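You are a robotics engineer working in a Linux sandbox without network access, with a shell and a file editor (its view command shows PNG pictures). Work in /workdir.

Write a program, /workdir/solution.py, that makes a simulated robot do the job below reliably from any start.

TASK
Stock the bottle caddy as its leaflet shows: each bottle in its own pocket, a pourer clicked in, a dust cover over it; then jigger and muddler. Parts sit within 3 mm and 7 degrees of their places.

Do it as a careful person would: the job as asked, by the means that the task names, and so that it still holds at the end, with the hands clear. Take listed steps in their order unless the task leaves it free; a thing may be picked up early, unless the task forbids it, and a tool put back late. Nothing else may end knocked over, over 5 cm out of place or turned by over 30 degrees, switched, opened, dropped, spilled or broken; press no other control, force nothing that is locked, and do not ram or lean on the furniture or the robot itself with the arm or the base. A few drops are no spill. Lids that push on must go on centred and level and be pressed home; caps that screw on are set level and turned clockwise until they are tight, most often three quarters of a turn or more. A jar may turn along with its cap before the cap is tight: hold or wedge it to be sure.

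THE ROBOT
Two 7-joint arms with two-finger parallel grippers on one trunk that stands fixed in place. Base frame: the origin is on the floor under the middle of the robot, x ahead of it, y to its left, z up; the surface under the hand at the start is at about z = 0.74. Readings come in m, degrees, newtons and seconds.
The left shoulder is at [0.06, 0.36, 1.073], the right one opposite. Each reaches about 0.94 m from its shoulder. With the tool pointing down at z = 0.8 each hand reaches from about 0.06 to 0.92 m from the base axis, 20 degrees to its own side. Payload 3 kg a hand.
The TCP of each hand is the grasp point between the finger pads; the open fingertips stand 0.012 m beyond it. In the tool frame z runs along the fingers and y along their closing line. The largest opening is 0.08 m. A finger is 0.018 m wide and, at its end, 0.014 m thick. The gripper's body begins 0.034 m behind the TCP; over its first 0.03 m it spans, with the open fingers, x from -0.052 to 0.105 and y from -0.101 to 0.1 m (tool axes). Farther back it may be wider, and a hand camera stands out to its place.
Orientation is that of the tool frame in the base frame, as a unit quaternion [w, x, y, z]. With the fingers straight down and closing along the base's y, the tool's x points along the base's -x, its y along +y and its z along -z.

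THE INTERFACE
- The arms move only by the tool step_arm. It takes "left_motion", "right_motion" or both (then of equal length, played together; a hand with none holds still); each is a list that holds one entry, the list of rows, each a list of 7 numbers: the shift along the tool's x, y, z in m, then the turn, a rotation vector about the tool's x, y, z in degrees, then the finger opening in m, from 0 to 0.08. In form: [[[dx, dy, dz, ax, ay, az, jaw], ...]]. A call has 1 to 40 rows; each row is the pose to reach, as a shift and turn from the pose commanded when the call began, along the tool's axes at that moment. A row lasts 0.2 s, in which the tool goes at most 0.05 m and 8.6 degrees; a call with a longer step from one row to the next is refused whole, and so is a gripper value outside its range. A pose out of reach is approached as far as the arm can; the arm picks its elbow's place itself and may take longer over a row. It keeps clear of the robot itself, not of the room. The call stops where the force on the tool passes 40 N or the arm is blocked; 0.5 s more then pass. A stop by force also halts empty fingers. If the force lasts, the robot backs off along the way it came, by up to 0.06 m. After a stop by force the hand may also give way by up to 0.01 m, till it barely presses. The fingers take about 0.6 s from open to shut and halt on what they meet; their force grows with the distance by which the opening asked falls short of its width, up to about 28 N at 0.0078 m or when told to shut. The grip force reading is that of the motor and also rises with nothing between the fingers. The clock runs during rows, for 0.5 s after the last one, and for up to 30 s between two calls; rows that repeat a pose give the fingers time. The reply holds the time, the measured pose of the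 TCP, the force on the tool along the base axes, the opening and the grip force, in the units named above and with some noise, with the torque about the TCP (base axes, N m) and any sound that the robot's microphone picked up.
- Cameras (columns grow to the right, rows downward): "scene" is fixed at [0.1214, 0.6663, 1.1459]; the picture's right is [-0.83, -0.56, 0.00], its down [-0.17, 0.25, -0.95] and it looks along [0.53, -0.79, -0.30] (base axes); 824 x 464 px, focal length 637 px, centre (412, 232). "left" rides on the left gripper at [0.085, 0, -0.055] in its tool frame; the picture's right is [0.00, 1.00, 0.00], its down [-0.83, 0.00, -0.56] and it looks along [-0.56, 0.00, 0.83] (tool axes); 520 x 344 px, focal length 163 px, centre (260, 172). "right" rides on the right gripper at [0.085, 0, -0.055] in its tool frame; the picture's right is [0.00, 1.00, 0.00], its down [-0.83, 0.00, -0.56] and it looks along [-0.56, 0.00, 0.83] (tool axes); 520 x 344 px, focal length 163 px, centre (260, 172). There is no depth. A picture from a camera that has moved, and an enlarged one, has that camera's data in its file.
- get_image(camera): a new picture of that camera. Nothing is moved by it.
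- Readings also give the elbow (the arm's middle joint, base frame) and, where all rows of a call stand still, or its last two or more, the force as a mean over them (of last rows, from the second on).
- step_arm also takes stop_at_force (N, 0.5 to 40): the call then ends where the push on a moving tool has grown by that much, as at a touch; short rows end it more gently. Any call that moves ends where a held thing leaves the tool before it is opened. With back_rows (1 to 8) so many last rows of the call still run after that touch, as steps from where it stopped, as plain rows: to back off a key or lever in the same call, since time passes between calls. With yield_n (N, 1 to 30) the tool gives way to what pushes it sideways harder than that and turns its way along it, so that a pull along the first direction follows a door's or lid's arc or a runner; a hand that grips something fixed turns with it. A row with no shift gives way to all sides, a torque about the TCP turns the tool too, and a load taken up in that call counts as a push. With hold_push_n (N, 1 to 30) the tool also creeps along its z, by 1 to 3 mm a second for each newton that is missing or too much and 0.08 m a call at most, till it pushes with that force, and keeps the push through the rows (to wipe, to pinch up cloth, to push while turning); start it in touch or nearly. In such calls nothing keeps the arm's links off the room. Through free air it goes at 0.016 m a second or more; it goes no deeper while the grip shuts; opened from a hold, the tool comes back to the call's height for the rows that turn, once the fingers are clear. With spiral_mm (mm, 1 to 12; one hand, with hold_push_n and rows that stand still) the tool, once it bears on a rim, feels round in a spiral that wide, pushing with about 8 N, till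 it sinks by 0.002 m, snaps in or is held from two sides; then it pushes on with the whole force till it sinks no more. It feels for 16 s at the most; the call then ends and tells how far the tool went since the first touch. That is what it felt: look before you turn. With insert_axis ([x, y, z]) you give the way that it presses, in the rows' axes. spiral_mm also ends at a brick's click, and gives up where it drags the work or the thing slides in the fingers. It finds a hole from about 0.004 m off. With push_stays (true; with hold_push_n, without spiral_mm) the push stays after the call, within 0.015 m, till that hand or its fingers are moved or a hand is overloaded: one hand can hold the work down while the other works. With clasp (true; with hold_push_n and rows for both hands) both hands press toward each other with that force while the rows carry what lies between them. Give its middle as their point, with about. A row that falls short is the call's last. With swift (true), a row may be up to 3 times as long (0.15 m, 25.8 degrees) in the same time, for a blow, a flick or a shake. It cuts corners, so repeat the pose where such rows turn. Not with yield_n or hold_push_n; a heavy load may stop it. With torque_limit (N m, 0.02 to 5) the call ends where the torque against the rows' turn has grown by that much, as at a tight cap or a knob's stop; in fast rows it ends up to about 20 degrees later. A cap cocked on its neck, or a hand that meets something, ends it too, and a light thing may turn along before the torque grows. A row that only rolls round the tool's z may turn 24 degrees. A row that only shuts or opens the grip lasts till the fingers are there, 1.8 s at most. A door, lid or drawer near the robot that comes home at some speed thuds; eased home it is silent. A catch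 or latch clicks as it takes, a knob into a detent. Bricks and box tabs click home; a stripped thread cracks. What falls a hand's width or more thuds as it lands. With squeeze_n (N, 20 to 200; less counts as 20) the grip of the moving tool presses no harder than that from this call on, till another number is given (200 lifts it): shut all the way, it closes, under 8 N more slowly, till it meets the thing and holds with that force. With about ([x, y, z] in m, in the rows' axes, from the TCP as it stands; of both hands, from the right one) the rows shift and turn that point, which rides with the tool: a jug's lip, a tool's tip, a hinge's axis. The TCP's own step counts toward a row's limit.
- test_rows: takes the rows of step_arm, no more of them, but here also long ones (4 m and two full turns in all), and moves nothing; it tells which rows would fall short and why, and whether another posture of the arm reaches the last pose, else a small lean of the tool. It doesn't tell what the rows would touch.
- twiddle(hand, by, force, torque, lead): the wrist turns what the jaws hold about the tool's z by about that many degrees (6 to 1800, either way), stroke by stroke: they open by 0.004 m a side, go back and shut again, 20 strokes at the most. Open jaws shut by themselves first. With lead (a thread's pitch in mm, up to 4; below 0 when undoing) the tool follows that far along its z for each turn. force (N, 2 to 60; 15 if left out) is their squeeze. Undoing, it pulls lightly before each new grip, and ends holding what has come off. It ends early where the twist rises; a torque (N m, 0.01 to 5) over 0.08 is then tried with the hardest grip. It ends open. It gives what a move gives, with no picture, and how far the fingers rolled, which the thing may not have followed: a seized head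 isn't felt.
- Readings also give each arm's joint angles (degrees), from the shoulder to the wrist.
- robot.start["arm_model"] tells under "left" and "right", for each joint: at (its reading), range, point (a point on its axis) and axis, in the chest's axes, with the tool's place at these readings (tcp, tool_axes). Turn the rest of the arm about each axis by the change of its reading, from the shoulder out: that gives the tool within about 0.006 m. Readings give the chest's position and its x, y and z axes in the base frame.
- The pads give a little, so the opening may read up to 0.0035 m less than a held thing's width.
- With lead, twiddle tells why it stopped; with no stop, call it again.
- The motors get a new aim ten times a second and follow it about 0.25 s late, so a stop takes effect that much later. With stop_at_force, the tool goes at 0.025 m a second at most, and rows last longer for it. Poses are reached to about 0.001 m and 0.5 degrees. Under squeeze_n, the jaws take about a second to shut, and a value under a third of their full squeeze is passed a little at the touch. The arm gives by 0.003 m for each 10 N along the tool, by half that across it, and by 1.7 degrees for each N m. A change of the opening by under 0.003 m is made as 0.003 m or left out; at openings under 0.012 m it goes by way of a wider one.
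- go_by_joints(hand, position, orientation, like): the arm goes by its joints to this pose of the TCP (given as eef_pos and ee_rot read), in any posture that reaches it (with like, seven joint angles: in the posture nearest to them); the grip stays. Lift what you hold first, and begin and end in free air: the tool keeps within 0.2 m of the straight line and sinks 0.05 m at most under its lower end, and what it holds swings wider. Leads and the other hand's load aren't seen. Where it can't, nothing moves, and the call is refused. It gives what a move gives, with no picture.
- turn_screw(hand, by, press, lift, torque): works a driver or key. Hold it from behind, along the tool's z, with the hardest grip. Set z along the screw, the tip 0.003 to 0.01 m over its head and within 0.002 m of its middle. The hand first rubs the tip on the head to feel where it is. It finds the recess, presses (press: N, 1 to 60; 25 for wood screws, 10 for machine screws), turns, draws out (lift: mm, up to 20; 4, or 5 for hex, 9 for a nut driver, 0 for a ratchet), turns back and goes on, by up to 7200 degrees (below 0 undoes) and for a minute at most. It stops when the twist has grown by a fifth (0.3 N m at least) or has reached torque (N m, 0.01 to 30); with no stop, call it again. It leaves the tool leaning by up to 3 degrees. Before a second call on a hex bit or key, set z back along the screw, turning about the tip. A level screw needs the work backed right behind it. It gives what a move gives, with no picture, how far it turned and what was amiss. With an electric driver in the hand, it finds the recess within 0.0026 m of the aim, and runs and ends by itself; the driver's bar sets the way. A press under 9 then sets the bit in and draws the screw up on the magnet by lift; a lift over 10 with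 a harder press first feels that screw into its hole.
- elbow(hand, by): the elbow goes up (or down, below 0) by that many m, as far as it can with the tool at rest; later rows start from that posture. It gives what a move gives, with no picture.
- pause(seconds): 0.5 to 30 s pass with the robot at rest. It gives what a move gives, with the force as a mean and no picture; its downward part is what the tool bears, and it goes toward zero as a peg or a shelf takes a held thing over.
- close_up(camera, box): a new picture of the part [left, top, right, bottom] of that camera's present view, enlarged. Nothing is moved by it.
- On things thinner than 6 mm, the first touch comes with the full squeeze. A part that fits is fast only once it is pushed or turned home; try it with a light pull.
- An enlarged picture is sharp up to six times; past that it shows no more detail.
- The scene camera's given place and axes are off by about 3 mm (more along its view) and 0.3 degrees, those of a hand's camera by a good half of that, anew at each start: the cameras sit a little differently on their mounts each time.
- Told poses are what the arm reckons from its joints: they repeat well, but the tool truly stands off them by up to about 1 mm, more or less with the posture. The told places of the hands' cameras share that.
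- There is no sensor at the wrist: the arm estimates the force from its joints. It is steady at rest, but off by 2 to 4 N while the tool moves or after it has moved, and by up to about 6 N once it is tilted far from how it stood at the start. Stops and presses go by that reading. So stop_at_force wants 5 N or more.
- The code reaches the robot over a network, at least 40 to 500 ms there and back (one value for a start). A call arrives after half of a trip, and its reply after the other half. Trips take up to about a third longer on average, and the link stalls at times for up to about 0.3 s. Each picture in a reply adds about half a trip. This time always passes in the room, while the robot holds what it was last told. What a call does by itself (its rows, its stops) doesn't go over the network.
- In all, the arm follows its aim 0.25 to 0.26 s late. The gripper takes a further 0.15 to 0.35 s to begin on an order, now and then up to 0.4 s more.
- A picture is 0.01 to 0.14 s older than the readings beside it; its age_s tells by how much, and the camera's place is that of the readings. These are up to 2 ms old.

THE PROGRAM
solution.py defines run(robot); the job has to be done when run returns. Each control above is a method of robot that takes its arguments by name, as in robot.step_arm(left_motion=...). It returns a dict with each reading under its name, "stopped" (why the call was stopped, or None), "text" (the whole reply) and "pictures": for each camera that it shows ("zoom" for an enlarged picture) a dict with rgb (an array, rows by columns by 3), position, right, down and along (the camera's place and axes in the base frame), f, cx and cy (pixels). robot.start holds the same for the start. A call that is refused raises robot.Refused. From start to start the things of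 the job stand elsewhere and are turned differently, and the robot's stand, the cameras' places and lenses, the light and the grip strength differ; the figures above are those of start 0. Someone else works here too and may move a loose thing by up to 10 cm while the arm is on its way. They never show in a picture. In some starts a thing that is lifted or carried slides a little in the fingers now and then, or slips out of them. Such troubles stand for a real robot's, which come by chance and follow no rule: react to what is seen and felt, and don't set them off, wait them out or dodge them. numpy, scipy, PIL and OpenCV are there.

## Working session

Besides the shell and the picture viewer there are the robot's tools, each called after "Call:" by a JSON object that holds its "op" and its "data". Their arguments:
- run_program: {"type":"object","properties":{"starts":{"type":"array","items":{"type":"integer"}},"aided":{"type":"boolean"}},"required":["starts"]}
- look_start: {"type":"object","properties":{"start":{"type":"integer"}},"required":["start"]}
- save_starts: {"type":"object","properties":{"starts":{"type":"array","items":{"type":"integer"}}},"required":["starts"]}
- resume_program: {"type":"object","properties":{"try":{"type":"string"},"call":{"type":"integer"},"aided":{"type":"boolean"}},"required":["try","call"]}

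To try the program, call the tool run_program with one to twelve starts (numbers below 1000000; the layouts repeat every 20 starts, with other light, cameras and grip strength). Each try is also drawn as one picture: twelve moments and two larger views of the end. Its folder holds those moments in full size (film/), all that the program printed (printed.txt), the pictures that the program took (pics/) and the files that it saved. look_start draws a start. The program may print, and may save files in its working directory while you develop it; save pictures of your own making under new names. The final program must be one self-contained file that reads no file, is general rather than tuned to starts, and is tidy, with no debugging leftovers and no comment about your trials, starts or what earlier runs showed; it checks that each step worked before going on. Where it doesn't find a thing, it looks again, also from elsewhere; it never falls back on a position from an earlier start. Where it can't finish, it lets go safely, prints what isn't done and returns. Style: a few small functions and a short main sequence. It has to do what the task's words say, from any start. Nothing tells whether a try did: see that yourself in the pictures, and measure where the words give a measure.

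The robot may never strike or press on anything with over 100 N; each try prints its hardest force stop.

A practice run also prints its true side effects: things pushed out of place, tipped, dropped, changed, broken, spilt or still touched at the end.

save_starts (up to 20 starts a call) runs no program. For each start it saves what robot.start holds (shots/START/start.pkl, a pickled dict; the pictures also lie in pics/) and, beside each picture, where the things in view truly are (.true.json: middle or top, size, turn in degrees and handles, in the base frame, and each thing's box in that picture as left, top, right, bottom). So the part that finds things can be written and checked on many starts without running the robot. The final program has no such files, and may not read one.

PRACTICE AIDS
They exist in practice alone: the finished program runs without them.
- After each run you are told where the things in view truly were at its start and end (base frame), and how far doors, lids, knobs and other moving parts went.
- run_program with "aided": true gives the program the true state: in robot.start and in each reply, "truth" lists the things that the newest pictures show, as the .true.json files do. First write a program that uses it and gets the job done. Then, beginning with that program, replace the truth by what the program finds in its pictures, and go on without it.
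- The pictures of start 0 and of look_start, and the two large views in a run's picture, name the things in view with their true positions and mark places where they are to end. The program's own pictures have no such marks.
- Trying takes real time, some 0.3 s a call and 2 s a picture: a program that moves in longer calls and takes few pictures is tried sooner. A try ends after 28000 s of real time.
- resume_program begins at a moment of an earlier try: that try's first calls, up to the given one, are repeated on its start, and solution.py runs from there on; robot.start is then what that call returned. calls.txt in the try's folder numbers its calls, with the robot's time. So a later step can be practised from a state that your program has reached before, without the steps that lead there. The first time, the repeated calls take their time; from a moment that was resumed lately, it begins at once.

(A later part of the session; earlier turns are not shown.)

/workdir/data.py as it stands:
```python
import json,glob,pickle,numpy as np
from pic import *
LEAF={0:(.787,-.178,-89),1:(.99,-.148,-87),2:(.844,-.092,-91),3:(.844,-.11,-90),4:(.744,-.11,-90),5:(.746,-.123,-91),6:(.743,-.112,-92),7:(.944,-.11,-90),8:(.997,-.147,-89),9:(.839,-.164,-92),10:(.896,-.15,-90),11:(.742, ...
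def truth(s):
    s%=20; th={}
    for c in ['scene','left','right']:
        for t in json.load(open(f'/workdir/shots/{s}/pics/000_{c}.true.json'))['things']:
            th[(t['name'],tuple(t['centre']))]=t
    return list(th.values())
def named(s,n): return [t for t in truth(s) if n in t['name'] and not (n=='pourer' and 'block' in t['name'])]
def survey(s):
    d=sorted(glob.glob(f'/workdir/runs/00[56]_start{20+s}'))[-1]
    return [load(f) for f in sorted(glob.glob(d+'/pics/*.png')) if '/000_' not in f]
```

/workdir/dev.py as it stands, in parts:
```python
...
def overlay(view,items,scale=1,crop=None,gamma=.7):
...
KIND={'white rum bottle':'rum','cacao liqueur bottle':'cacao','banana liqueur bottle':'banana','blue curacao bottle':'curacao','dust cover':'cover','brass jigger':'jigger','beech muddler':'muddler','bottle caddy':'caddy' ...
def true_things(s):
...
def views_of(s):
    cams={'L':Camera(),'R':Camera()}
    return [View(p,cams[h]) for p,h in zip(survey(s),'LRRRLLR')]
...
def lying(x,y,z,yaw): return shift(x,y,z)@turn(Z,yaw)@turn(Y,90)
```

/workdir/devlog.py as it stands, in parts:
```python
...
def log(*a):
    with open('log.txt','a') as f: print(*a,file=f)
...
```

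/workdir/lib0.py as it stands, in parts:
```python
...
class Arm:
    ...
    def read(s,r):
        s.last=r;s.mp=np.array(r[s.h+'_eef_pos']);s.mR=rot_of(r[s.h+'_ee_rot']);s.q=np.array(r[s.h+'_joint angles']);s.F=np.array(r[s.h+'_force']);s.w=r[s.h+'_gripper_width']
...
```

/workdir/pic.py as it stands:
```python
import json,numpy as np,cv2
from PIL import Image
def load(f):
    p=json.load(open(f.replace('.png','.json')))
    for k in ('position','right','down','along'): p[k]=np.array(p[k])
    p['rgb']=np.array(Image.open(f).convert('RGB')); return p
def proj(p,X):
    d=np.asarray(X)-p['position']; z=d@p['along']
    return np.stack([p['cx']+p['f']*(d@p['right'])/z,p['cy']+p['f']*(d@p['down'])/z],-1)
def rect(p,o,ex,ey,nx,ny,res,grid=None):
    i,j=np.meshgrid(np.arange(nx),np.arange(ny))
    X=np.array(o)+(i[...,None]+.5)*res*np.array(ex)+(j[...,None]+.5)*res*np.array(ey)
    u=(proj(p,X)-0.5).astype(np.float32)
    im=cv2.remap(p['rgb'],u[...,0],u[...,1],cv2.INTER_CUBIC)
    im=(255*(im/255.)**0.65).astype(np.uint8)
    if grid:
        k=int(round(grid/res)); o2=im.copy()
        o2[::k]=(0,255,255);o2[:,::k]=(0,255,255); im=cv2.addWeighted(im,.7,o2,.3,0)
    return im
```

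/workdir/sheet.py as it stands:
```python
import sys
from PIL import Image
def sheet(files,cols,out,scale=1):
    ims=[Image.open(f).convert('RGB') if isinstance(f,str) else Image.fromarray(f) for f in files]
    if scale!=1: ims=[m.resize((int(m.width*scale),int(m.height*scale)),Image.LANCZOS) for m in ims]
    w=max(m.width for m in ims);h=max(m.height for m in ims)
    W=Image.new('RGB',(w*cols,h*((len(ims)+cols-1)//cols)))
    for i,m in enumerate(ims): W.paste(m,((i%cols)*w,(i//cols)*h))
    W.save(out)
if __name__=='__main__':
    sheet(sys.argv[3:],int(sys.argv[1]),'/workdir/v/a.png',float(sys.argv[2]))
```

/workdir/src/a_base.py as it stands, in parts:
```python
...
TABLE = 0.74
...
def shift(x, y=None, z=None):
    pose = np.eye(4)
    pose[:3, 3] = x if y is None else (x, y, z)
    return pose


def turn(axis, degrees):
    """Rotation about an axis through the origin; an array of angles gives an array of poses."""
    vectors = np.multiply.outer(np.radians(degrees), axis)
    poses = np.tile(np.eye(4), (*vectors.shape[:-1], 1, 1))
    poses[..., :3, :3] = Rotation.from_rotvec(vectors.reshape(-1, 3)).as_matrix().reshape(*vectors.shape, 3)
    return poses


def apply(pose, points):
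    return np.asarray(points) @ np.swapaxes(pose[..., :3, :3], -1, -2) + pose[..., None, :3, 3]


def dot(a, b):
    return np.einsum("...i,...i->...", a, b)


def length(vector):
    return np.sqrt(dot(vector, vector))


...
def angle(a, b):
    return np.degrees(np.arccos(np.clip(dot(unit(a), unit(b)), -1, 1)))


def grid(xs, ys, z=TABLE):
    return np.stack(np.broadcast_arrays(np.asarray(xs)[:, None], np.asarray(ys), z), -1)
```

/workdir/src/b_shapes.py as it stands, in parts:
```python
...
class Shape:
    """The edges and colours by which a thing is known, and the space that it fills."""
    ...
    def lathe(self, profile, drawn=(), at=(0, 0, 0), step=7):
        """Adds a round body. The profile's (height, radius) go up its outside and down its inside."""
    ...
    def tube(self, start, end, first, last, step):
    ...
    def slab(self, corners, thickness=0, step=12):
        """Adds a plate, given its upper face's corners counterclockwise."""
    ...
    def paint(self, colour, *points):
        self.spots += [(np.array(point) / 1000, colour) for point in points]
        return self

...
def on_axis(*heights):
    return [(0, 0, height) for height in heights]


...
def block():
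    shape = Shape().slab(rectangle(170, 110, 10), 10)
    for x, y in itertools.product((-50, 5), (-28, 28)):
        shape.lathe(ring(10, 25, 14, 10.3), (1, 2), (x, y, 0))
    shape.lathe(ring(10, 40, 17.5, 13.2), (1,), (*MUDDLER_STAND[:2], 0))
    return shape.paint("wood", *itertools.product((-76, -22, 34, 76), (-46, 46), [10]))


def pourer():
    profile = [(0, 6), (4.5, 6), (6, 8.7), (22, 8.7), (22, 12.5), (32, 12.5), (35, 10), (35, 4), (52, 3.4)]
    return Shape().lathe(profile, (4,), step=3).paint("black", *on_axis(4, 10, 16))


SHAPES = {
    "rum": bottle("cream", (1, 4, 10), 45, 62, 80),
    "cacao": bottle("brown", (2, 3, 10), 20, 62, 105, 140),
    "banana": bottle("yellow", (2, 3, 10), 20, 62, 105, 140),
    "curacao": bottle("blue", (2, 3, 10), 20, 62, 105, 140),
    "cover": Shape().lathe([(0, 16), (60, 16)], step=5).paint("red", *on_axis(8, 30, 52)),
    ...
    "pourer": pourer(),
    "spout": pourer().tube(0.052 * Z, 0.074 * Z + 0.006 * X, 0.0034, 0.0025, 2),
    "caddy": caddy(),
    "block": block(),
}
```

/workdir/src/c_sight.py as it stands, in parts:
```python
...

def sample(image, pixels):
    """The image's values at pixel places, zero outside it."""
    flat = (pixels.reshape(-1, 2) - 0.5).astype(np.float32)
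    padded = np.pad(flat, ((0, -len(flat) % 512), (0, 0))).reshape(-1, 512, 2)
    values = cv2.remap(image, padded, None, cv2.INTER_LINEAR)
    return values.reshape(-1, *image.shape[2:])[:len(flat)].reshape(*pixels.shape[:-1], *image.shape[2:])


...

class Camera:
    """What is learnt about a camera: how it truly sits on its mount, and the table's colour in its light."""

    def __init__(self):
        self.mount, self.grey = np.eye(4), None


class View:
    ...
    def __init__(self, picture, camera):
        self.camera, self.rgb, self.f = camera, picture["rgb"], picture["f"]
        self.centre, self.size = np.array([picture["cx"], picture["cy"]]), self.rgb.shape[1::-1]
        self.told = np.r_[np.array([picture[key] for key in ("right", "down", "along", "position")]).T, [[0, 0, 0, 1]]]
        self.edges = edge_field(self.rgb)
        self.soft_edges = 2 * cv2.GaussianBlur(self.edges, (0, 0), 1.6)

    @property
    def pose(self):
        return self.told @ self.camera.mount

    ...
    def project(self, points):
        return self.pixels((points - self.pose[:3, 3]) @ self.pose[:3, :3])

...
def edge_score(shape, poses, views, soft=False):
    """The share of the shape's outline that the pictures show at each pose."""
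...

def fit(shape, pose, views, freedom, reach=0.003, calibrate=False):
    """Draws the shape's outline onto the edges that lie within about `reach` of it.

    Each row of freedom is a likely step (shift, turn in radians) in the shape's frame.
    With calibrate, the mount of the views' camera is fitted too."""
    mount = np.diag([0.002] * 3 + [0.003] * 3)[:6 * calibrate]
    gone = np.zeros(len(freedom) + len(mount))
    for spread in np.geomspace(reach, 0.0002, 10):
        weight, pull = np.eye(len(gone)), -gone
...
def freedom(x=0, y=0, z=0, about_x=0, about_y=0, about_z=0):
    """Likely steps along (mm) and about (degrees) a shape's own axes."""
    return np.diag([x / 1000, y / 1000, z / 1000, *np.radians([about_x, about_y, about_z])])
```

View /workdir/v/a.png

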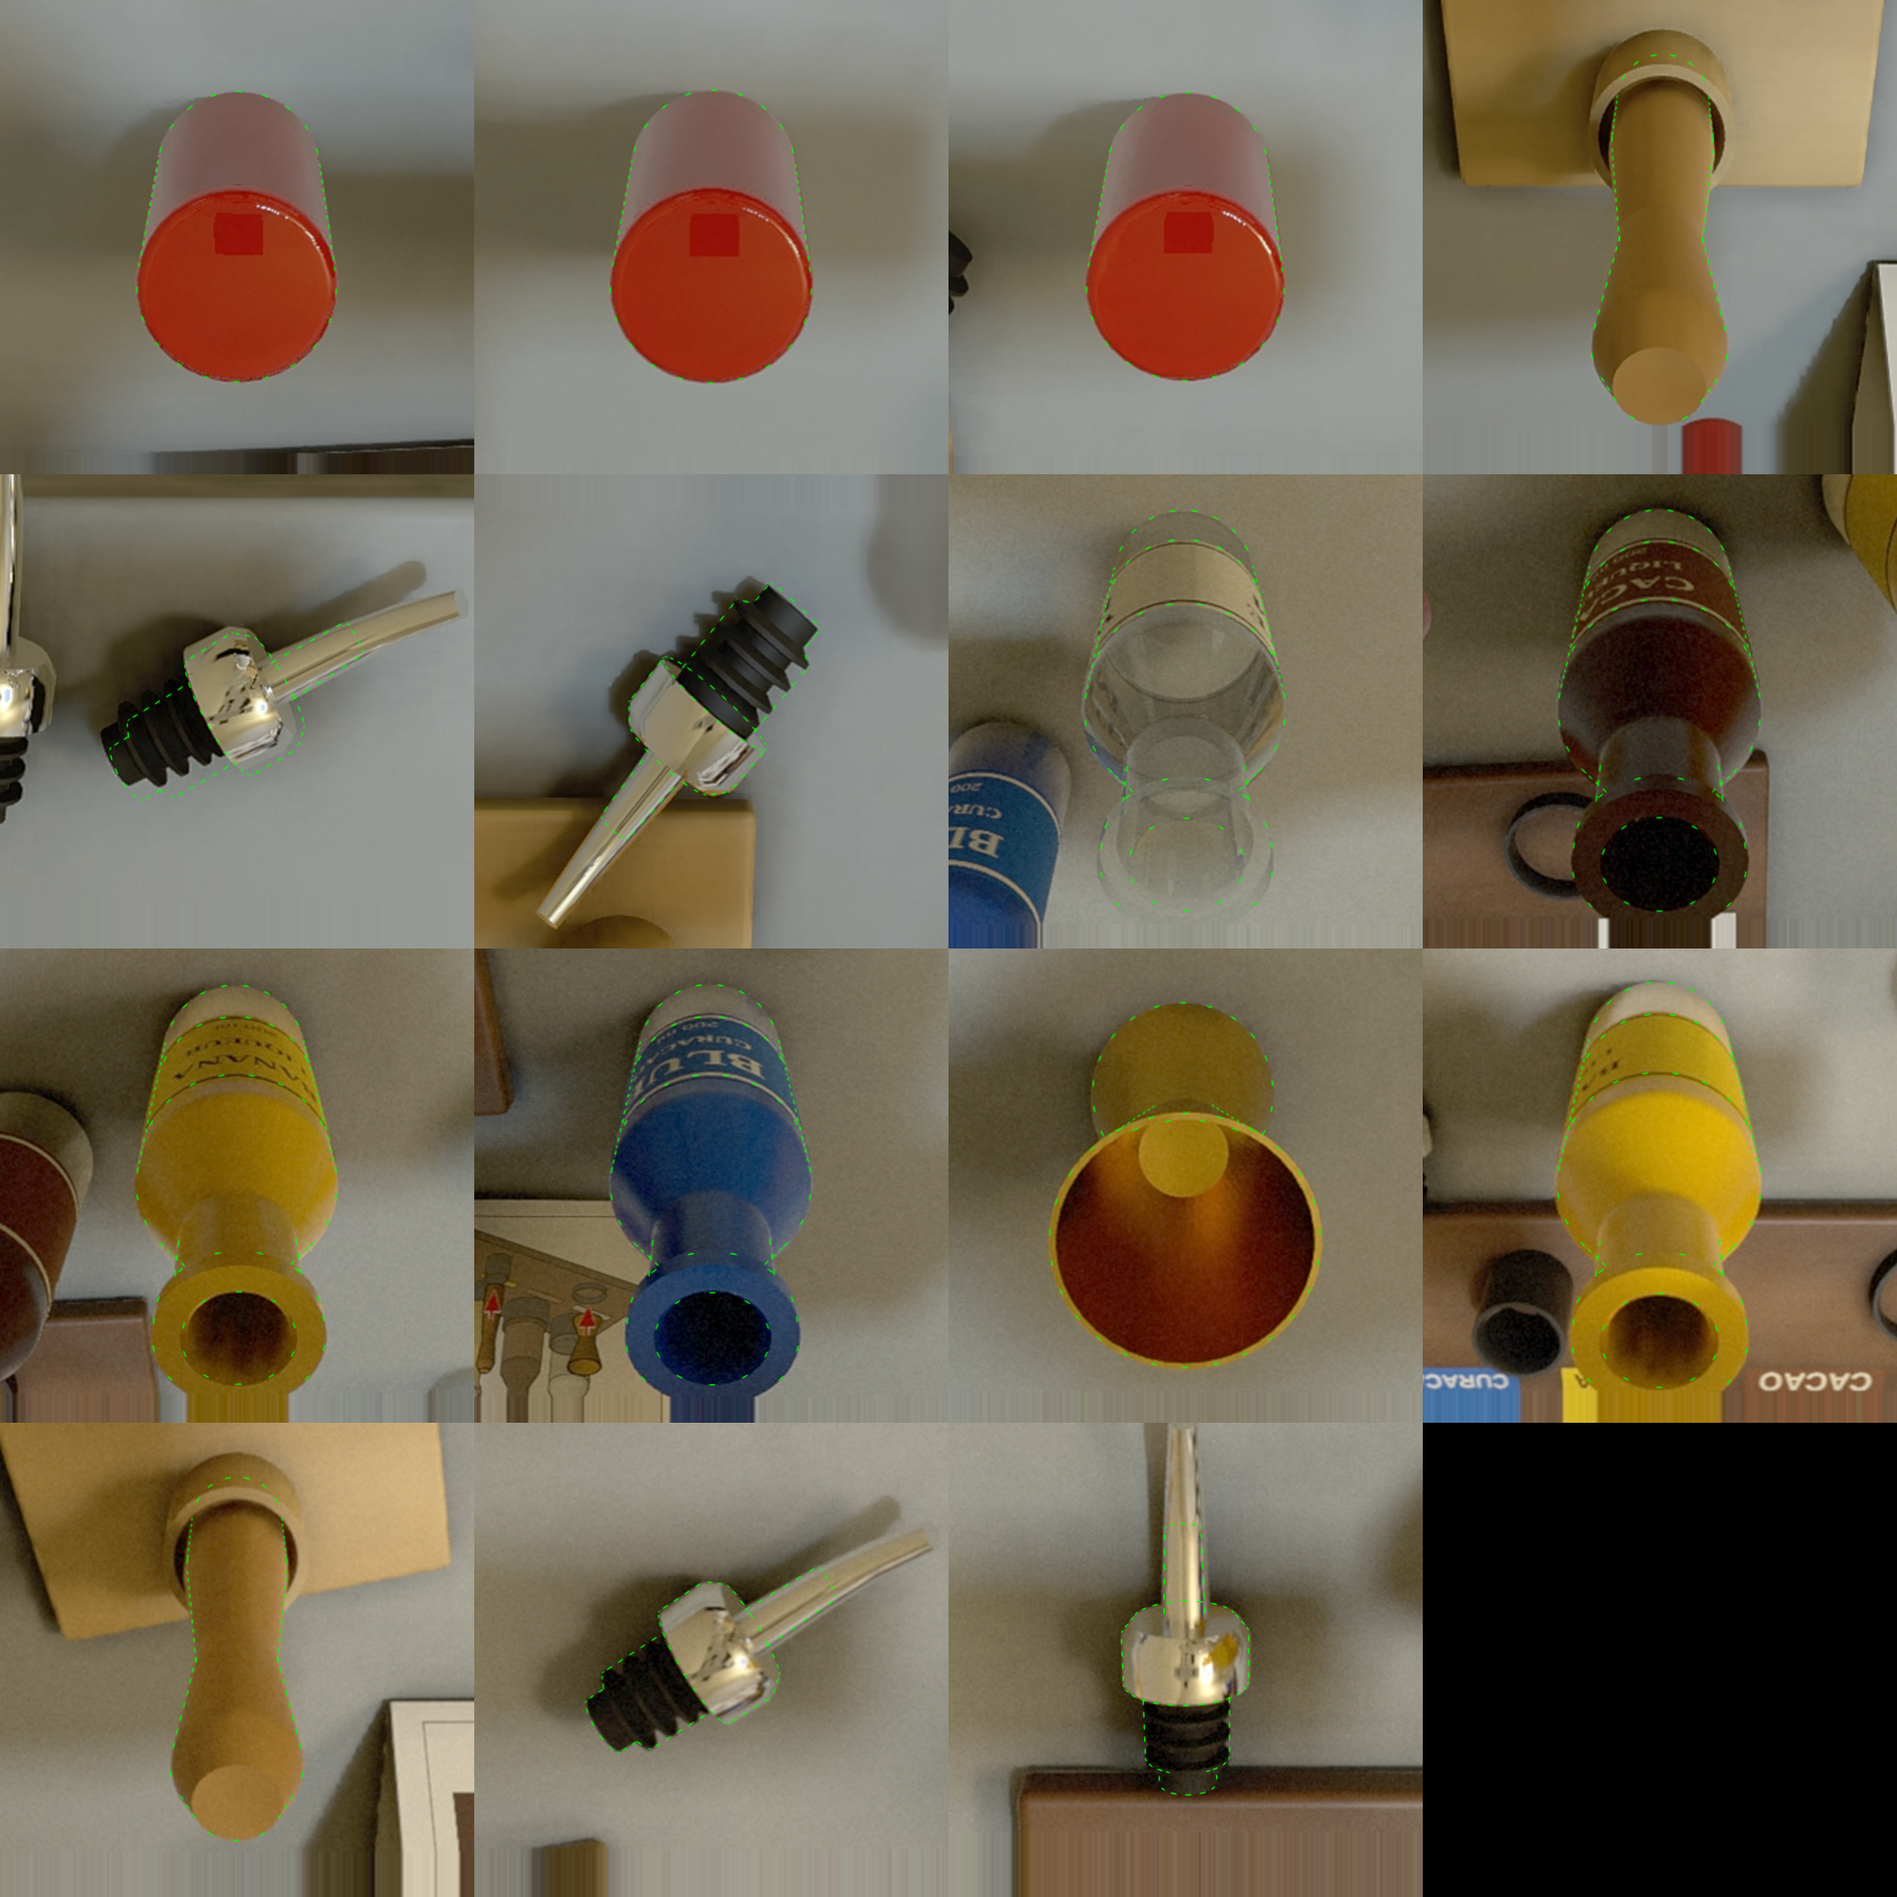

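```bash
cd /workdir; python3 - <<'E'
s=open('src/b_shapes.py').read()
a=s.index('def pourer()'); b=s.index('SHAPES = {')
s=s[:a]+'''def pourer():
    profile = [(0, 6), (4.5, 6), (6, 8.3), (22, 8.3), (22, 12.5), (32, 12.5), (35, 10), (35, 4)]
    shape = Shape().lathe(profile, (4,), step=3).tube(0.035 * Z, 0.054 * Z, 0.004, 0.0034, 3)
    return shape.paint("black", *on_axis(4, 10, 16))


'''+s[b:]
s=s.replace('pourer().tube(0.052 * Z','pourer().tube(0.054 * Z')
open('src/b_shapes.py','w').write(s)
E
cat > colstat.py <<'E'
exec(open('dev.py').read())
np.set_printoptions(precision=2)
from collections import defaultdict
D=defaultdict(list); POUR={}
def feat(c): l=np.log(c+6.); return np.stack([l[...,0]-l[...,1],l[...,2]-l[...,1],l.mean(-1)],-1)
for s in range(20):
    V=views_of(s); POUR[s]=[]
    for k,P in true_things(s):
        if k=='leaflet': continue
        if k=='pourer':
            Ps=np.array([lying(*P[:3,3]+(dx,dy,0),y)@shift(0,0,-.037) for y in range(0,360,8) for dx in(-.003,0,.003) for dy in(-.003,0,.003)])
            dark=sum(np.where(ins,sample(v.rgb,px).mean(-1),0) for v in V[2:] for px,ins in [v.project(apply(Ps,[(0,0,.01)]))])[:,0]
            P=Ps[np.argmax(edge_score(SHAPES[k],Ps,V[2:],True)-dark/dark.max()*.3)]
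            P=fit(SHAPES[k],P,V[2:],freedom(2,3,3,5,3),.002); POUR[s].append(P)
        for pt,col in SHAPES[k].spots:
            for v in V[2:]:
                px,ins=v.project(apply(P,[pt]))
                if ins[0]: D[k,col].append(feat(sample(cv2.GaussianBlur(v.rgb,(0,0),1),px)[0].astype(float)))
    C=[P for k,P in true_things(s) if k=='caddy'][0]
    for v in V[2:]:
        g=grid(C[0,3]+np.arange(-.2,.1,.01),C[1,3]+np.r_[np.arange(.17,.36,.01),np.arange(-.38,-.32,.01)]).reshape(-1,3)
        px,ins=v.project(g)
        D['table',''].extend(feat(sample(v.rgb,px)[ins].astype(float))[::7])
pickle.dump(POUR,open('pourers.pkl','wb'))
for k,v in D.items():
    v=np.array(v); print(k,len(v),*[np.percentile(v[:,i],[10,25,50,75,90]) for i in range(3)])
E
time python3 colstat.py
```

```text
('caddy', 'black') 327 [0.11 0.18 0.23 0.34 0.43] [-0.38 -0.31 -0.23 -0.16 -0.11] [2.24 2.66 3.51 3.85 4.04]
('caddy', 'white') 180 [0.01 0.03 0.04 0.07 0.11] [-0.16 -0.14 -0.12 -0.09 -0.07] [4.83 4.98 5.08 5.16 5.25]
('caddy', 'yellow') 184 [0.14 0.16 0.19 0.27 0.31] [-1.77 -1.54 -1.25 -0.94 -0.79] [3.92 4.1  4.44 4.59 4.7 ]
('caddy', 'blue') 122 [-0.25 -0.21 -0.16 -0.09 -0.  ] [0.15 0.19 0.26 0.31 0.36] [3.84 4.06 4.44 4.6  4.73]
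('rum', 'cream') 135 [-0.01  0.03  0.06  0.09  0.12] [-0.29 -0.27 -0.22 -0.16 -0.11] [4.2  4.37 4.45 4.61 4.73]
('cover', 'red') 635 [0.72 0.99 1.34 1.61 1.74] [-0.86 -0.74 -0.51 -0.3  -0.19] [3.35 3.48 3.65 3.98 4.19]
('cacao', 'brown') 200 [0.15 0.35 0.55 0.78 0.9 ] [-0.77 -0.64 -0.45 -0.26 -0.12] [2.26 2.74 3.1  3.46 3.95]
('banana', 'yellow') 179 [0.24 0.28 0.33 0.36 0.43] [-2.62 -2.43 -2.13 -1.76 -0.95] [3.52 3.68 3.91 4.07 4.33]
('curacao', 'blue') 181 [-1.   -0.77 -0.6  -0.25 -0.07] [0.15 0.38 0.55 0.71 0.82] [2.95 3.33 3.66 3.93 4.15]
('jigger', 'brass') 173 [0.   0.18 0.32 0.47 0.76] [-1.88 -1.67 -1.39 -0.74 -0.19] [3.26 3.45 3.73 4.8  5.46]
('muddler', 'wood') 142 [0.27 0.33 0.37 0.41 0.45] [-1.23 -1.05 -0.86 -0.68 -0.49] [3.76 3.94 4.15 4.4  4.61]
('pourer', 'black') 560 [0.   0.05 0.08 0.14 0.2 ] [-0.31 -0.25 -0.17 -0.11 -0.07] [2.42 2.62 2.89 3.17 3.47]
('block', 'wood') 248 [0.16 0.19 0.22 0.27 0.34] [-0.93 -0.64 -0.48 -0.41 -0.36] [4.05 4.32 4.56 4.7  4.82]
('table', '') 6091 [-0.01  0.02  0.05  0.11  0.21] [-0.39 -0.28 -0.15 -0.1  -0.06] [3.91 4.37 4.57 4.78 4.89]
real	0m12.806s
user	0m13.578s
sys	0m0.252s
```

```bash
cd /workdir; python3 - <<'E'
exec(open('dev.py').read())
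import json
seen={}
for s in range(20):
    for t in truth(s):
        if t['name'] not in KIND or 'leaflet' in t['name']: seen.setdefault(t['name'],(s,t))
for k,v in seen.items(): print(k,v)
from pic import rect
ims=[]
for s in (0,11):
    v=survey(s)
    ims+=[rect(v[i],(1.1,.8,.74),(0,-1,0),(-1,0,0),750,425,.002,.1) for i in (0,1)]
sheet(ims,2,'v/a.png')
E
```

```text
cream charger (1, {'name': 'cream charger', 'centre': [0.7, 0.28, 0.782], 'size': [0.018, 0.018, 0.065], 'yaw': -90.0, 'tilt': 0, 'foot_top_z': [0.75, 0.815]})
red nozzle (7, {'name': 'red nozzle', 'centre': [0.59, 0.56, 0.751], 'size': [0.017, 0.017, 0.022], 'yaw': -90.0, 'tilt': 0, 'foot_top_z': [0.74, 0.762]})
```

View /workdir/v/a.png

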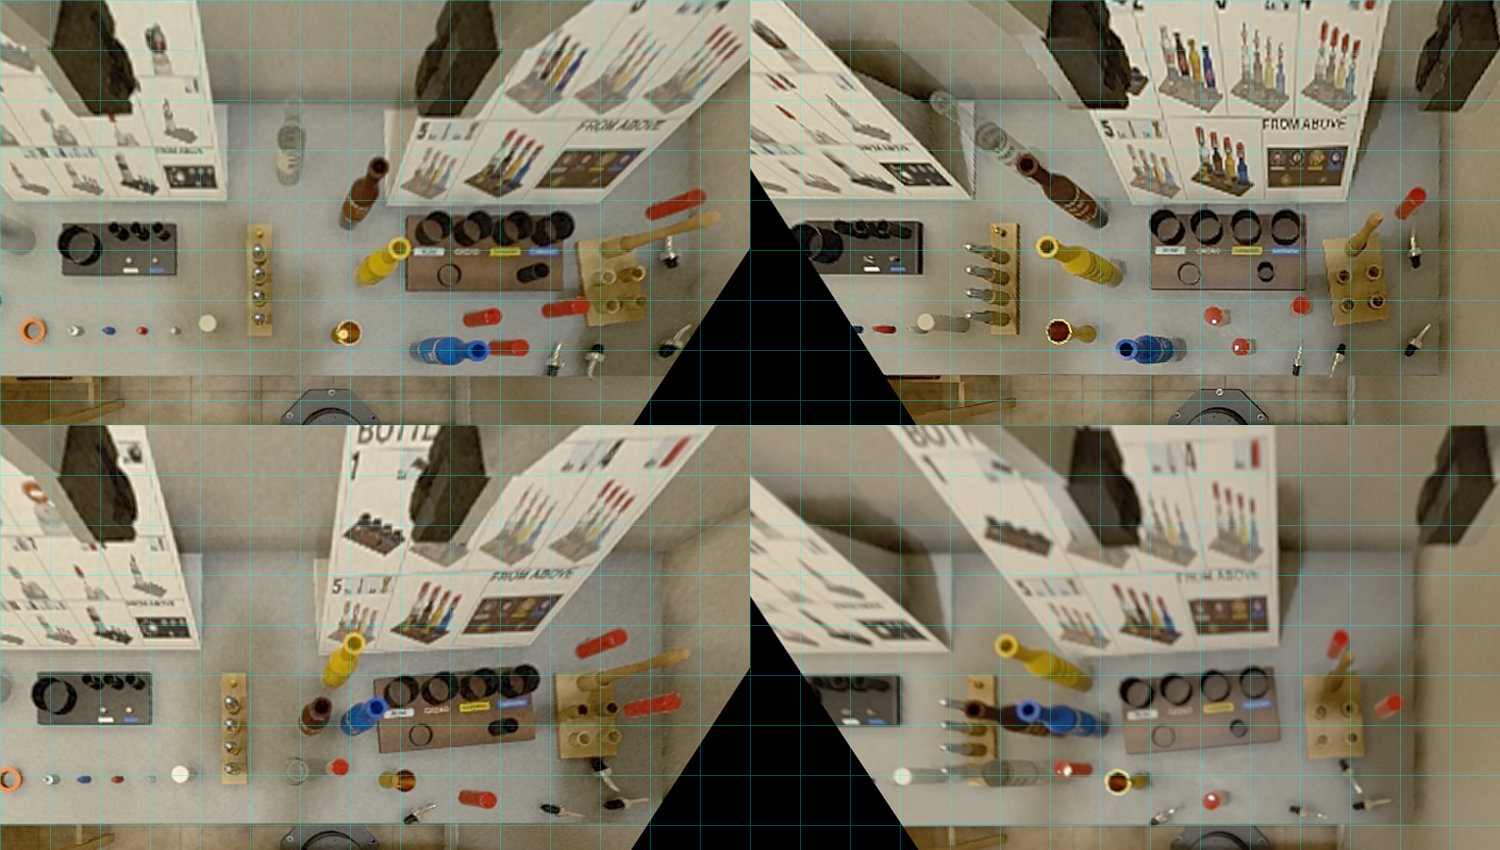

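```bash
cd /workdir; cat > t7.py <<'E'
exec(open('dev.py').read())
def build(p): return Shape().slab([(0,-p['w']/2,p['z0']),(p['b'],-p['w']/2,p['h']),(p['b'],p['w']/2,p['h']),(0,p['w']/2,p['z0'])])
p=dict(w=424,h=266,b=188,z0=2)
S=[s for s in range(20) if LEAF[s]][::2]
VS={s:views_of(s) for s in S}
for which in (0,1):
  for it in range(3):
    sh=build(p); items=[]
    for s in S:
        x,y,a=LEAF[s]; V=VS[s]
        if which==0: P=shift(x,y,TABLE)@turn(Z,a+90)@shift(-.094,0,0)
        else:
            Ps=shift(0,0,0)@np.array([shift(x-.094+dx,yy,TABLE) for dx in np.arange(-.03,.03,.004) for yy in np.arange(.5,.72,.004)])
            P=Ps[np.argmax(edge_score(sh,Ps,V[:2],True))]
        for r in(.008,.004): P=fit(sh,P,V,freedom(10,10,0,0,0,3),r)
        items.append((V,P))
    def total(p):
        sh=build(p); return np.mean([edge_score(sh,C[None],V[:2],True)[0] for V,C in items])
    for k in 'whb':
        ds=np.arange(-8,9)*(3 if it<1 else 1)
        sc=[total({**p,k:p[k]+d}) for d in ds]
        p[k]=round(float(p[k]+ds[np.argmax(sc)]),2)
    print(which,it,round(total(p),3),p)
  print([tuple(P[:2,3].round(3).tolist()) for V,P in items])
  if which==0: ims=[overlay(v,[(build(p),items[0][1])],1.5) for v in items[0][0][:2]]
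ims+=[overlay(v,[(build(p),items[0][1])],1.5) for v in items[0][0][:2]]
sheet(ims,2,'v/a.png')
E
python3 t7.py
```

```text
0 0 0.365 {'w': 427.0, 'h': 242.0, 'b': 182.0, 'z0': 2}
0 1 0.373 {'w': 432.0, 'h': 244.0, 'b': 180.0, 'z0': 2}
0 2 0.375 {'w': 436.0, 'h': 245.0, 'b': 179.0, 'z0': 2}
[(0.691, -0.179), (0.752, -0.086), (0.653, -0.101), (0.646, -0.104), (0.903, -0.147), (0.802, -0.15), (0.8, -0.063), (0.649, -0.103), (0.747, -0.11), (0.643, -0.098)]
1 0 0.393 {'w': 433.0, 'h': 248.0, 'b': 176.0, 'z0': 2}
1 1 0.4 {'w': 431.0, 'h': 249.0, 'b': 173.0, 'z0': 2}
1 2 0.41 {'w': 429.0, 'h': 251.0, 'b': 169.0, 'z0': 2}
[(0.697, 0.565), (0.747, 0.616), (0.647, 0.615), (0.646, 0.614), (0.899, 0.563), (0.798, 0.563), (0.799, 0.612), (0.646, 0.615), (0.745, 0.618), (0.646, 0.612)]
```

View /workdir/v/a.png

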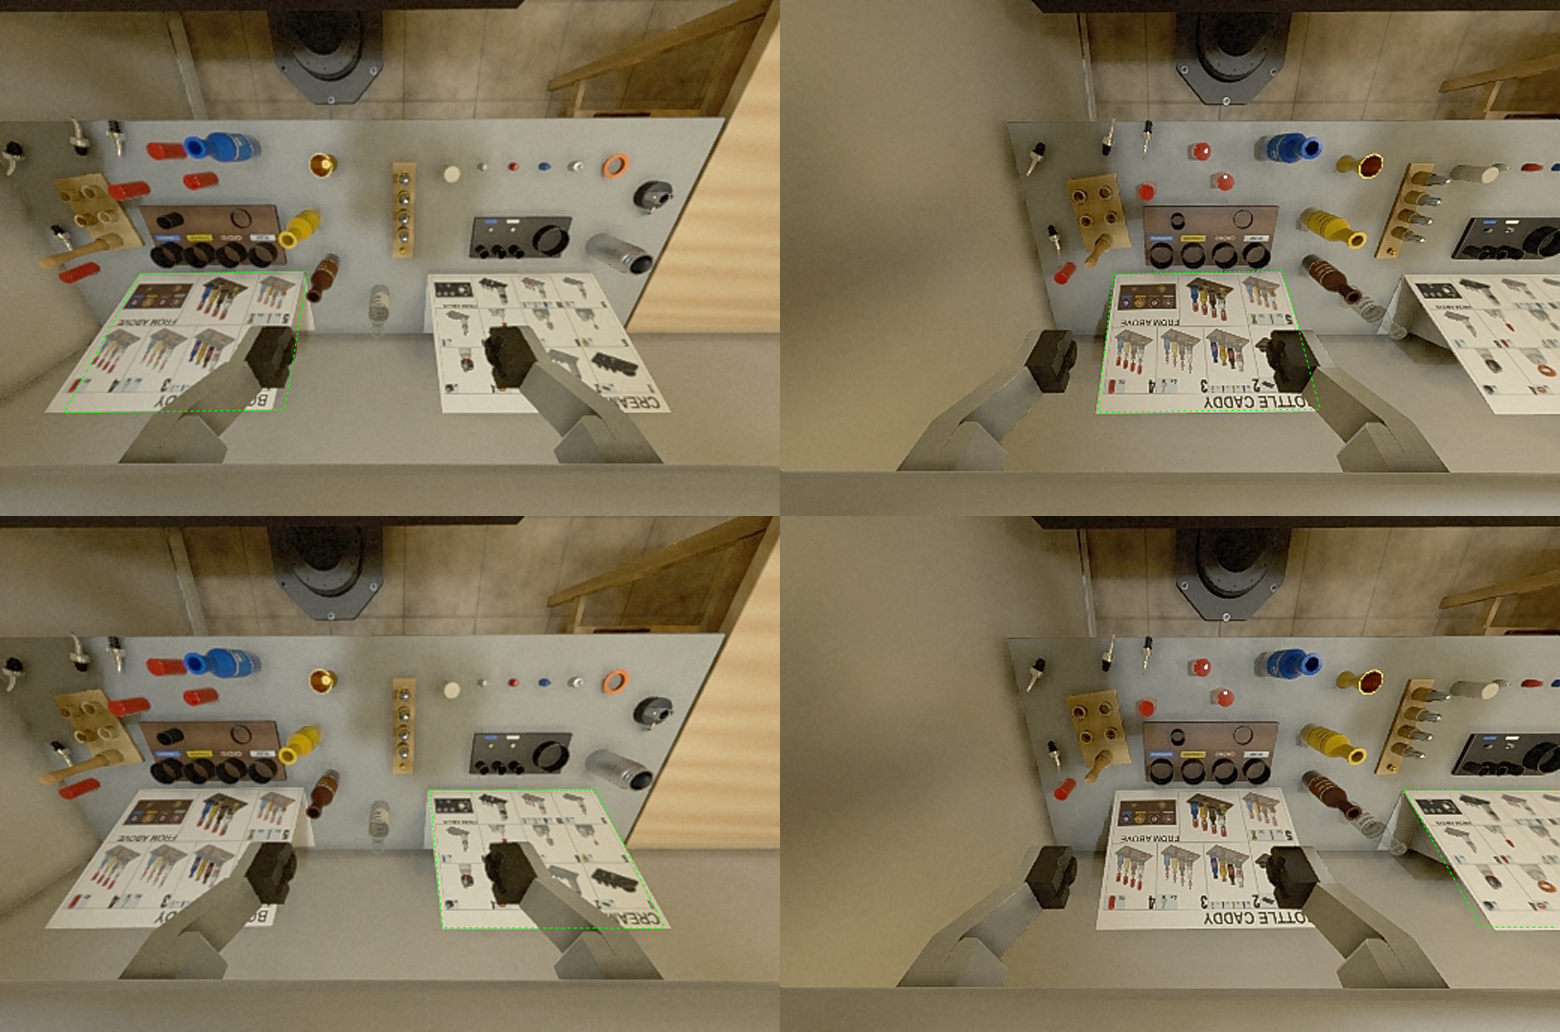

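```bash
cd /workdir; sed -i "s/p=dict(w=424,h=266,b=188,z0=2)/p=dict(w=432,h=266,b=156,z0=2)/; s/for k in 'whb'/for k in 'bw'/" t7.py; python3 t7.py | cut -c1-120
python3 - <<'E'
s=open('/workdir/src/c_sight.py').read()
s=s.replace('''class Camera:
    """What is learnt about a camera: how it truly sits on its mount, and the table's colour in its light."""

    def __init__(self):
        self.mount, self.grey = np.eye(4), None
''','''class Camera:
    """How a camera truly sits on its mount."""

    def __init__(self):
        self.mount = np.eye(4)
''')
s=s.replace('''        self.soft_edges = 2 * cv2.GaussianBlur(self.edges, (0, 0), 1.6)
''','''        self.soft_edges = 2 * cv2.GaussianBlur(self.edges, (0, 0), 1.6)
        red, green, blue = np.log(cv2.GaussianBlur(self.rgb, (0, 0), 0.8) + np.float32(6)).transpose(2, 0, 1)
        self.tones = np.dstack([red - green, blue - green, (red + green + blue) / 3])
''')
s=s.replace('''def fit(shape''','''def colour_score(shape, poses, views):
    """How well the pictures show the shape's colours at each pose."""
    points = apply(poses, np.array([point for point, _ in shape.spots]))
    low, high = np.transpose([COLOURS[colour] for _, colour in shape.spots], (2, 0, 1))
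    found = total = 0
    for view in views:
        pixels, inside = view.project(points)
        tones = sample(view.tones, pixels)
        excess = (tones - np.clip(tones, low, high)) / (0.07, 0.12, 0.2)
        found, total = found + dot(inside, np.exp(-dot(excess, excess))), total + inside.sum(-1)
    return found / (total + 1)


def fit(shape''')
s=s.replace('''def sample(image''','''COLOURS = {  # ranges of log(red / green), log(blue / green) and log(brightness)
    "red": ((0.7, 3), (-1.1, 0), (3.2, 6)),
    "brown": ((0.35, 1), (-0.9, -0.2), (0, 3.6)),
    "yellow": ((0.1, 0.45), (-4, -1.2), (3.4, 6)),
    "blue": ((-3, -0.1), (0.15, 3), (2.5, 6)),
    "brass": ((0.1, 0.9), (-4, -0.9), (2.8, 6)),
    "wood": ((0.16, 0.45), (-1.25, -0.38), (3.7, 6)),
    "black": ((-0.1, 0.3), (-0.35, 0.1), (0, 3.4)),
    "white": ((-0.05, 0.15), (-0.3, 0), (4.7, 6)),
    "cream": ((-0.03, 0.15), (-0.35, -0.08), (4.1, 6)),
}


def sample(image''')
open('/workdir/src/c_sight.py','w').write(s)
E
```

```text
0 0 0.426 {'w': 423.0, 'h': 266, 'b': 150.0, 'z0': 2}
0 1 0.452 {'w': 422.0, 'h': 266, 'b': 149.0, 'z0': 2}
0 2 0.453 {'w': 422.0, 'h': 266, 'b': 149.0, 'z0': 2}
[(0.69, -0.179), (0.752, -0.088), (0.653, -0.108), (0.645, -0.11), (0.903, -0.15), (0.802, -0.149), (0.8, -0.07), (0.649
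1 0 0.479 {'w': 422.0, 'h': 266, 'b': 149.0, 'z0': 2}
1 1 0.479 {'w': 422.0, 'h': 266, 'b': 149.0, 'z0': 2}
1 2 0.479 {'w': 422.0, 'h': 266, 'b': 149.0, 'z0': 2}
[(0.697, 0.557), (0.747, 0.606), (0.648, 0.605), (0.646, 0.605), (0.899, 0.555), (0.798, 0.555), (0.799, 0.604), (0.647,
```

```bash
cd /workdir; python3 - <<'E'
s=open('/workdir/src/b_shapes.py').read()
s=s.replace('''    "block": block(),
''','''    "block": block(),
    "leaflet": Shape().slab([(0, -211, 2), (149, -211, 266), (149, 211, 266), (0, 211, 2)])
                      .paint("white", *[(x, y, 1.78 * x) for x in (8, 60, 140) for y in (-200, 200)]),
''')
open('/workdir/src/b_shapes.py','w').write(s)
s=open('/workdir/src/a_base.py').read()
s=s.replace('''    pose = np.eye(4)
    pose[:3, 3] = x if y is None else (x, y, z)
    return pose
''','''    """A move by a vector or by three numbers; an array of vectors gives an array of poses."""
    vectors = np.asarray(x if y is None else (x, y, z))
    poses = np.tile(np.eye(4), (*vectors.shape[:-1], 1, 1))
    poses[..., :3, 3] = vectors
    return poses
''')
open('/workdir/src/a_base.py','w').write(s)
E
cat > t8.py <<'E'
exec(open('dev.py').read())
def in_parts(f,shape,poses,*a): return np.concatenate([f(shape,part,*a) for part in np.array_split(poses,len(poses)//2000+1)])
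def search(kind,views,places,attitudes,fr,count,keep=2500):
    shape=SHAPES[kind]
    poses=(shift(places.reshape(-1,1,3))@attitudes).reshape(-1,4,4)
    t0=time.time()
    tint=in_parts(colour_score,shape,poses,views)
    t1=time.time()
    best=np.argsort(-tint)[:keep]; poses=poses[best]
    value=in_parts(edge_score,shape,poses,views,True)*np.sqrt(tint[best])
    t2=time.time()
    out=[]
    mid=apply(poses,[(0,0,.027*(kind=='pourer'))])[:,0]
    for _ in range(count):
        k=np.argmax(value); P=fit(shape,poses[k],views,fr,.003)
        out.append((edge_score(shape,P[None],views,True)[0],colour_score(shape,P[None],views)[0],P))
        value[length(mid-mid[k])<.025]=-1
    TT[kind]=(round(t1-t0,1),round(t2-t1,1),round(time.time()-t2,1))
    return sorted(out,key=lambda o:-o[0]*o[1]**.5)
TT={}
POUR=pickle.load(open('pourers.pkl','rb'))
for s in eval(sys.argv[1]):
    V=views_of(s); T=true_things(s); line=f'{s:2d}'
    r=search('caddy',V[:2],grid(np.arange(.35,1,.005),np.arange(-.45,.3,.005)),turn(Z,np.arange(-15,16,3)),freedom(5,5,0,0,0,3),3,500)
    C=r[0][2]; C0=[P for k,P in T if k=='caddy'][0]
    line+=' caddy %.0f %.2f/%.2f'%(1000*length((C-C0)[:3,3]),r[0][0]*r[0][1]**.5,r[1][0]*r[1][1]**.5)
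    places=grid(C[0,3]+np.arange(-.3,.25,.004),C[1,3]+np.arange(-.46,.5,.004))
    for k in sys.argv[2].split():
        tr=[P for kk,P in T if kk==k]
        att=np.eye(4)[None]; fr=freedom(4,4); pl=places; keep=2500
        if k=='muddler': att=shift(0,0,.01)[None]
        if k=='rum': keep=12000
        if k=='pourer':
            tr=POUR[s]; att=np.array([lying(0,0,z,y)@shift(0,0,-.027) for y in range(0,360,15) for z in(.0125,)]); fr=freedom(4,4,4,8,4); keep=6000
        r=search(k,V[2:],pl,att,fr,len(tr)+3,keep)
        hit=[min(length(apply(P,[(0,0,.027)])-apply(Q,[(0,0,.027)]))[0]+(angle(P[:3,2],Q[:3,2])>15) for Q in tr)<.006 for _,_,P in r]
        v=[e*c**.5 for e,c,_ in r]
        line+=' | %s %s %.2f/%.2f'%(k[:3],'ok' if all(hit[:len(tr)]) else 'BAD%d'%sum(hit),min([x for x,h in zip(v,hit) if h] or [0]),max([x for x,h in zip(v,hit) if not h] or [0]))
    print(line,flush=True)
print(TT)
E
K="rum cacao banana curacao cover jigger muddler pourer"; (python3 t8.py "range(10)" "$K" > o1.txt &  python3 t8.py "range(10,20)" "$K" > o2.txt; wait); cat o1.txt o2.txt
```

```text
 0 caddy 2 0.24/0.11 | rum BAD1 0.18/0.19 | cac ok 0.25/0.14 | ban ok 0.43/0.10 | cur ok 0.37/0.11 | cov ok 0.33/0.12 | jig ok 0.35/0.19 | mud ok 0.23/0.18 | pou ok 0.21/0.15
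 1 caddy 3 0.20/0.09 | rum BAD0 0.00/0.14 | cac ok 0.30/0.18 | ban ok 0.31/0.12 | cur ok 0.32/0.09 | cov ok 0.39/0.13 | jig BAD1 0.16/0.18 | mud BAD0 0.00/0.23 | pou BAD3 0.17/0.14
 2 caddy 1 0.21/0.11 | rum ok 0.22/0.15 | cac ok 0.28/0.11 | ban ok 0.33/0.11 | cur ok 0.26/0.07 | cov ok 0.34/0.09 | jig ok 0.26/0.23 | mud ok 0.26/0.20 | pou BAD4 0.15/0.17
 3 caddy 3 0.22/0.11 | rum ok 0.28/0.16 | cac ok 0.31/0.14 | ban ok 0.45/0.11 | cur ok 0.39/0.13 | cov ok 0.39/0.11 | jig ok 0.38/0.22 | mud ok 0.32/0.18 | pou BAD3 0.21/0.17
 4 caddy 4 0.18/0.12 | rum ok 0.28/0.17 | cac ok 0.23/0.16 | ban ok 0.44/0.13 | cur ok 0.33/0.16 | cov BAD1 0.33/0.48 | jig ok 0.37/0.23 | mud ok 0.22/0.21 | pou BAD2 0.20/0.24
 5 caddy 2 0.24/0.12 | rum ok 0.27/0.16 | cac ok 0.29/0.18 | ban ok 0.32/0.15 | cur ok 0.32/0.11 | cov ok 0.43/0.10 | jig ok 0.29/0.23 | mud ok 0.24/0.24 | pou ok 0.17/0.12
 6 caddy 4 0.24/0.13 | rum ok 0.31/0.20 | cac ok 0.35/0.14 | ban ok 0.45/0.15 | cur ok 0.34/0.12 | cov ok 0.44/0.07 | jig ok 0.34/0.28 | mud BAD1 0.23/0.24 | pou BAD4 0.19/0.25
 7 caddy 1 0.23/0.12 | rum ok 0.32/0.16 | cac ok 0.33/0.17 | ban ok 0.49/0.12 | cur ok 0.27/0.15 | cov ok 0.40/0.10 | jig BAD1 0.22/0.25 | mud ok 0.30/0.24 | pou ok 0.16/0.15
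 8 caddy 2 0.17/0.10 | rum BAD0 0.00/0.16 | cac ok 0.29/0.13 | ban ok 0.40/0.19 | cur ok 0.33/0.08 | cov BAD3 0.33/0.09 | jig ok 0.28/0.24 | mud ok 0.29/0.20 | pou BAD3 0.18/0.21
 9 caddy 4 0.23/0.18 | rum ok 0.29/0.15 | cac ok 0.31/0.13 | ban ok 0.28/0.12 | cur ok 0.31/0.11 | cov ok 0.44/0.08 | jig ok 0.33/0.21 | mud ok 0.24/0.18 | pou ok 0.24/0.17
{'caddy': (0.3, 0.4, 0.1), 'rum': (0.0, 5.2, 0.1), 'cacao': (0.1, 0.9, 0.1), 'banana': (0.1, 1.0, 0.1), 'curacao': (0.1, 1.0, 0.1), 'cover': (0.0, 0.2, 0.2), 'jigger': (0.0, 0.3, 0.1), 'muddler': (0.1, 0.4, 0.1), 'pourer': (1.1, 1.4, 0.2)}
10 caddy 2 0.26/0.11 | rum ok 0.25/0.17 | cac ok 0.31/0.13 | ban ok 0.43/0.16 | cur ok 0.38/0.12 | cov ok 0.38/0.08 | jig ok 0.28/0.23 | mud ok 0.24/0.17 | pou ok 0.20/0.17
11 caddy 1 0.20/0.11 | rum ok 0.28/0.15 | cac ok 0.24/0.11 | ban ok 0.35/0.08 | cur ok 0.37/0.11 | cov ok 0.31/0.07 | jig ok 0.27/0.18 | mud ok 0.27/0.21 | pou BAD4 0.16/0.19
12 caddy 3 0.22/0.12 | rum ok 0.21/0.17 | cac ok 0.29/0.15 | ban ok 0.40/0.09 | cur ok 0.30/0.12 | cov ok 0.36/0.09 | jig ok 0.31/0.24 | mud ok 0.24/0.17 | pou ok 0.18/0.16
13 caddy 3 0.20/0.13 | rum ok 0.22/0.18 | cac ok 0.26/0.10 | ban ok 0.31/0.15 | cur ok 0.32/0.16 | cov ok 0.35/0.15 | jig ok 0.29/0.25 | mud ok 0.23/0.21 | pou BAD4 0.17/0.18
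14 caddy 5 0.23/0.12 | rum ok 0.31/0.17 | cac ok 0.33/0.11 | ban ok 0.33/0.18 | cur ok 0.33/0.09 | cov ok 0.35/0.10 | jig ok 0.27/0.27 | mud ok 0.25/0.18 | pou BAD3 0.18/0.16
15 caddy 2 0.26/0.14 | rum BAD0 0.00/0.15 | cac ok 0.20/0.14 | ban ok 0.34/0.10 | cur ok 0.35/0.09 | cov ok 0.33/0.07 | jig ok 0.31/0.21 | mud BAD1 0.18/0.19 | pou BAD3 0.18/0.21
16 caddy 3 0.19/0.12 | rum ok 0.27/0.17 | cac ok 0.29/0.14 | ban ok 0.45/0.10 | cur ok 0.18/0.18 | cov ok 0.39/0.12 | jig ok 0.42/0.22 | mud ok 0.23/0.18 | pou ok 0.19/0.16
17 caddy 3 0.24/0.11 | rum ok 0.31/0.18 | cac ok 0.28/0.13 | ban ok 0.38/0.14 | cur ok 0.37/0.11 | cov ok 0.41/0.09 | jig ok 0.31/0.20 | mud ok 0.23/0.17 | pou BAD3 0.21/0.20
18 caddy 3 0.24/0.13 | rum ok 0.30/0.16 | cac ok 0.32/0.14 | ban ok 0.40/0.18 | cur ok 0.37/0.13 | cov ok 0.43/0.09 | jig ok 0.34/0.32 | mud ok 0.23/0.16 | pou BAD3 0.17/0.16
19 caddy 3 0.25/0.14 | rum ok 0.31/0.19 | cac ok 0.32/0.13 | ban ok 0.45/0.11 | cur ok 0.37/0.14 | cov ok 0.37/0.13 | jig ok 0.35/0.23 | mud ok 0.35/0.23 | pou ok 0.22/0.21
{'caddy': (0.3, 0.4, 0.1), 'rum': (0.0, 4.8, 0.1), 'cacao': (0.1, 1.0, 0.1), 'banana': (0.1, 1.0, 0.1), 'curacao': (0.1, 1.0, 0.1), 'cover': (0.0, 0.2, 0.1), 'jigger': (0.0, 0.3, 0.1), 'muddler': (0.1, 0.4, 0.1), 'pourer': (1.0, 1.4, 0.2)}
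```

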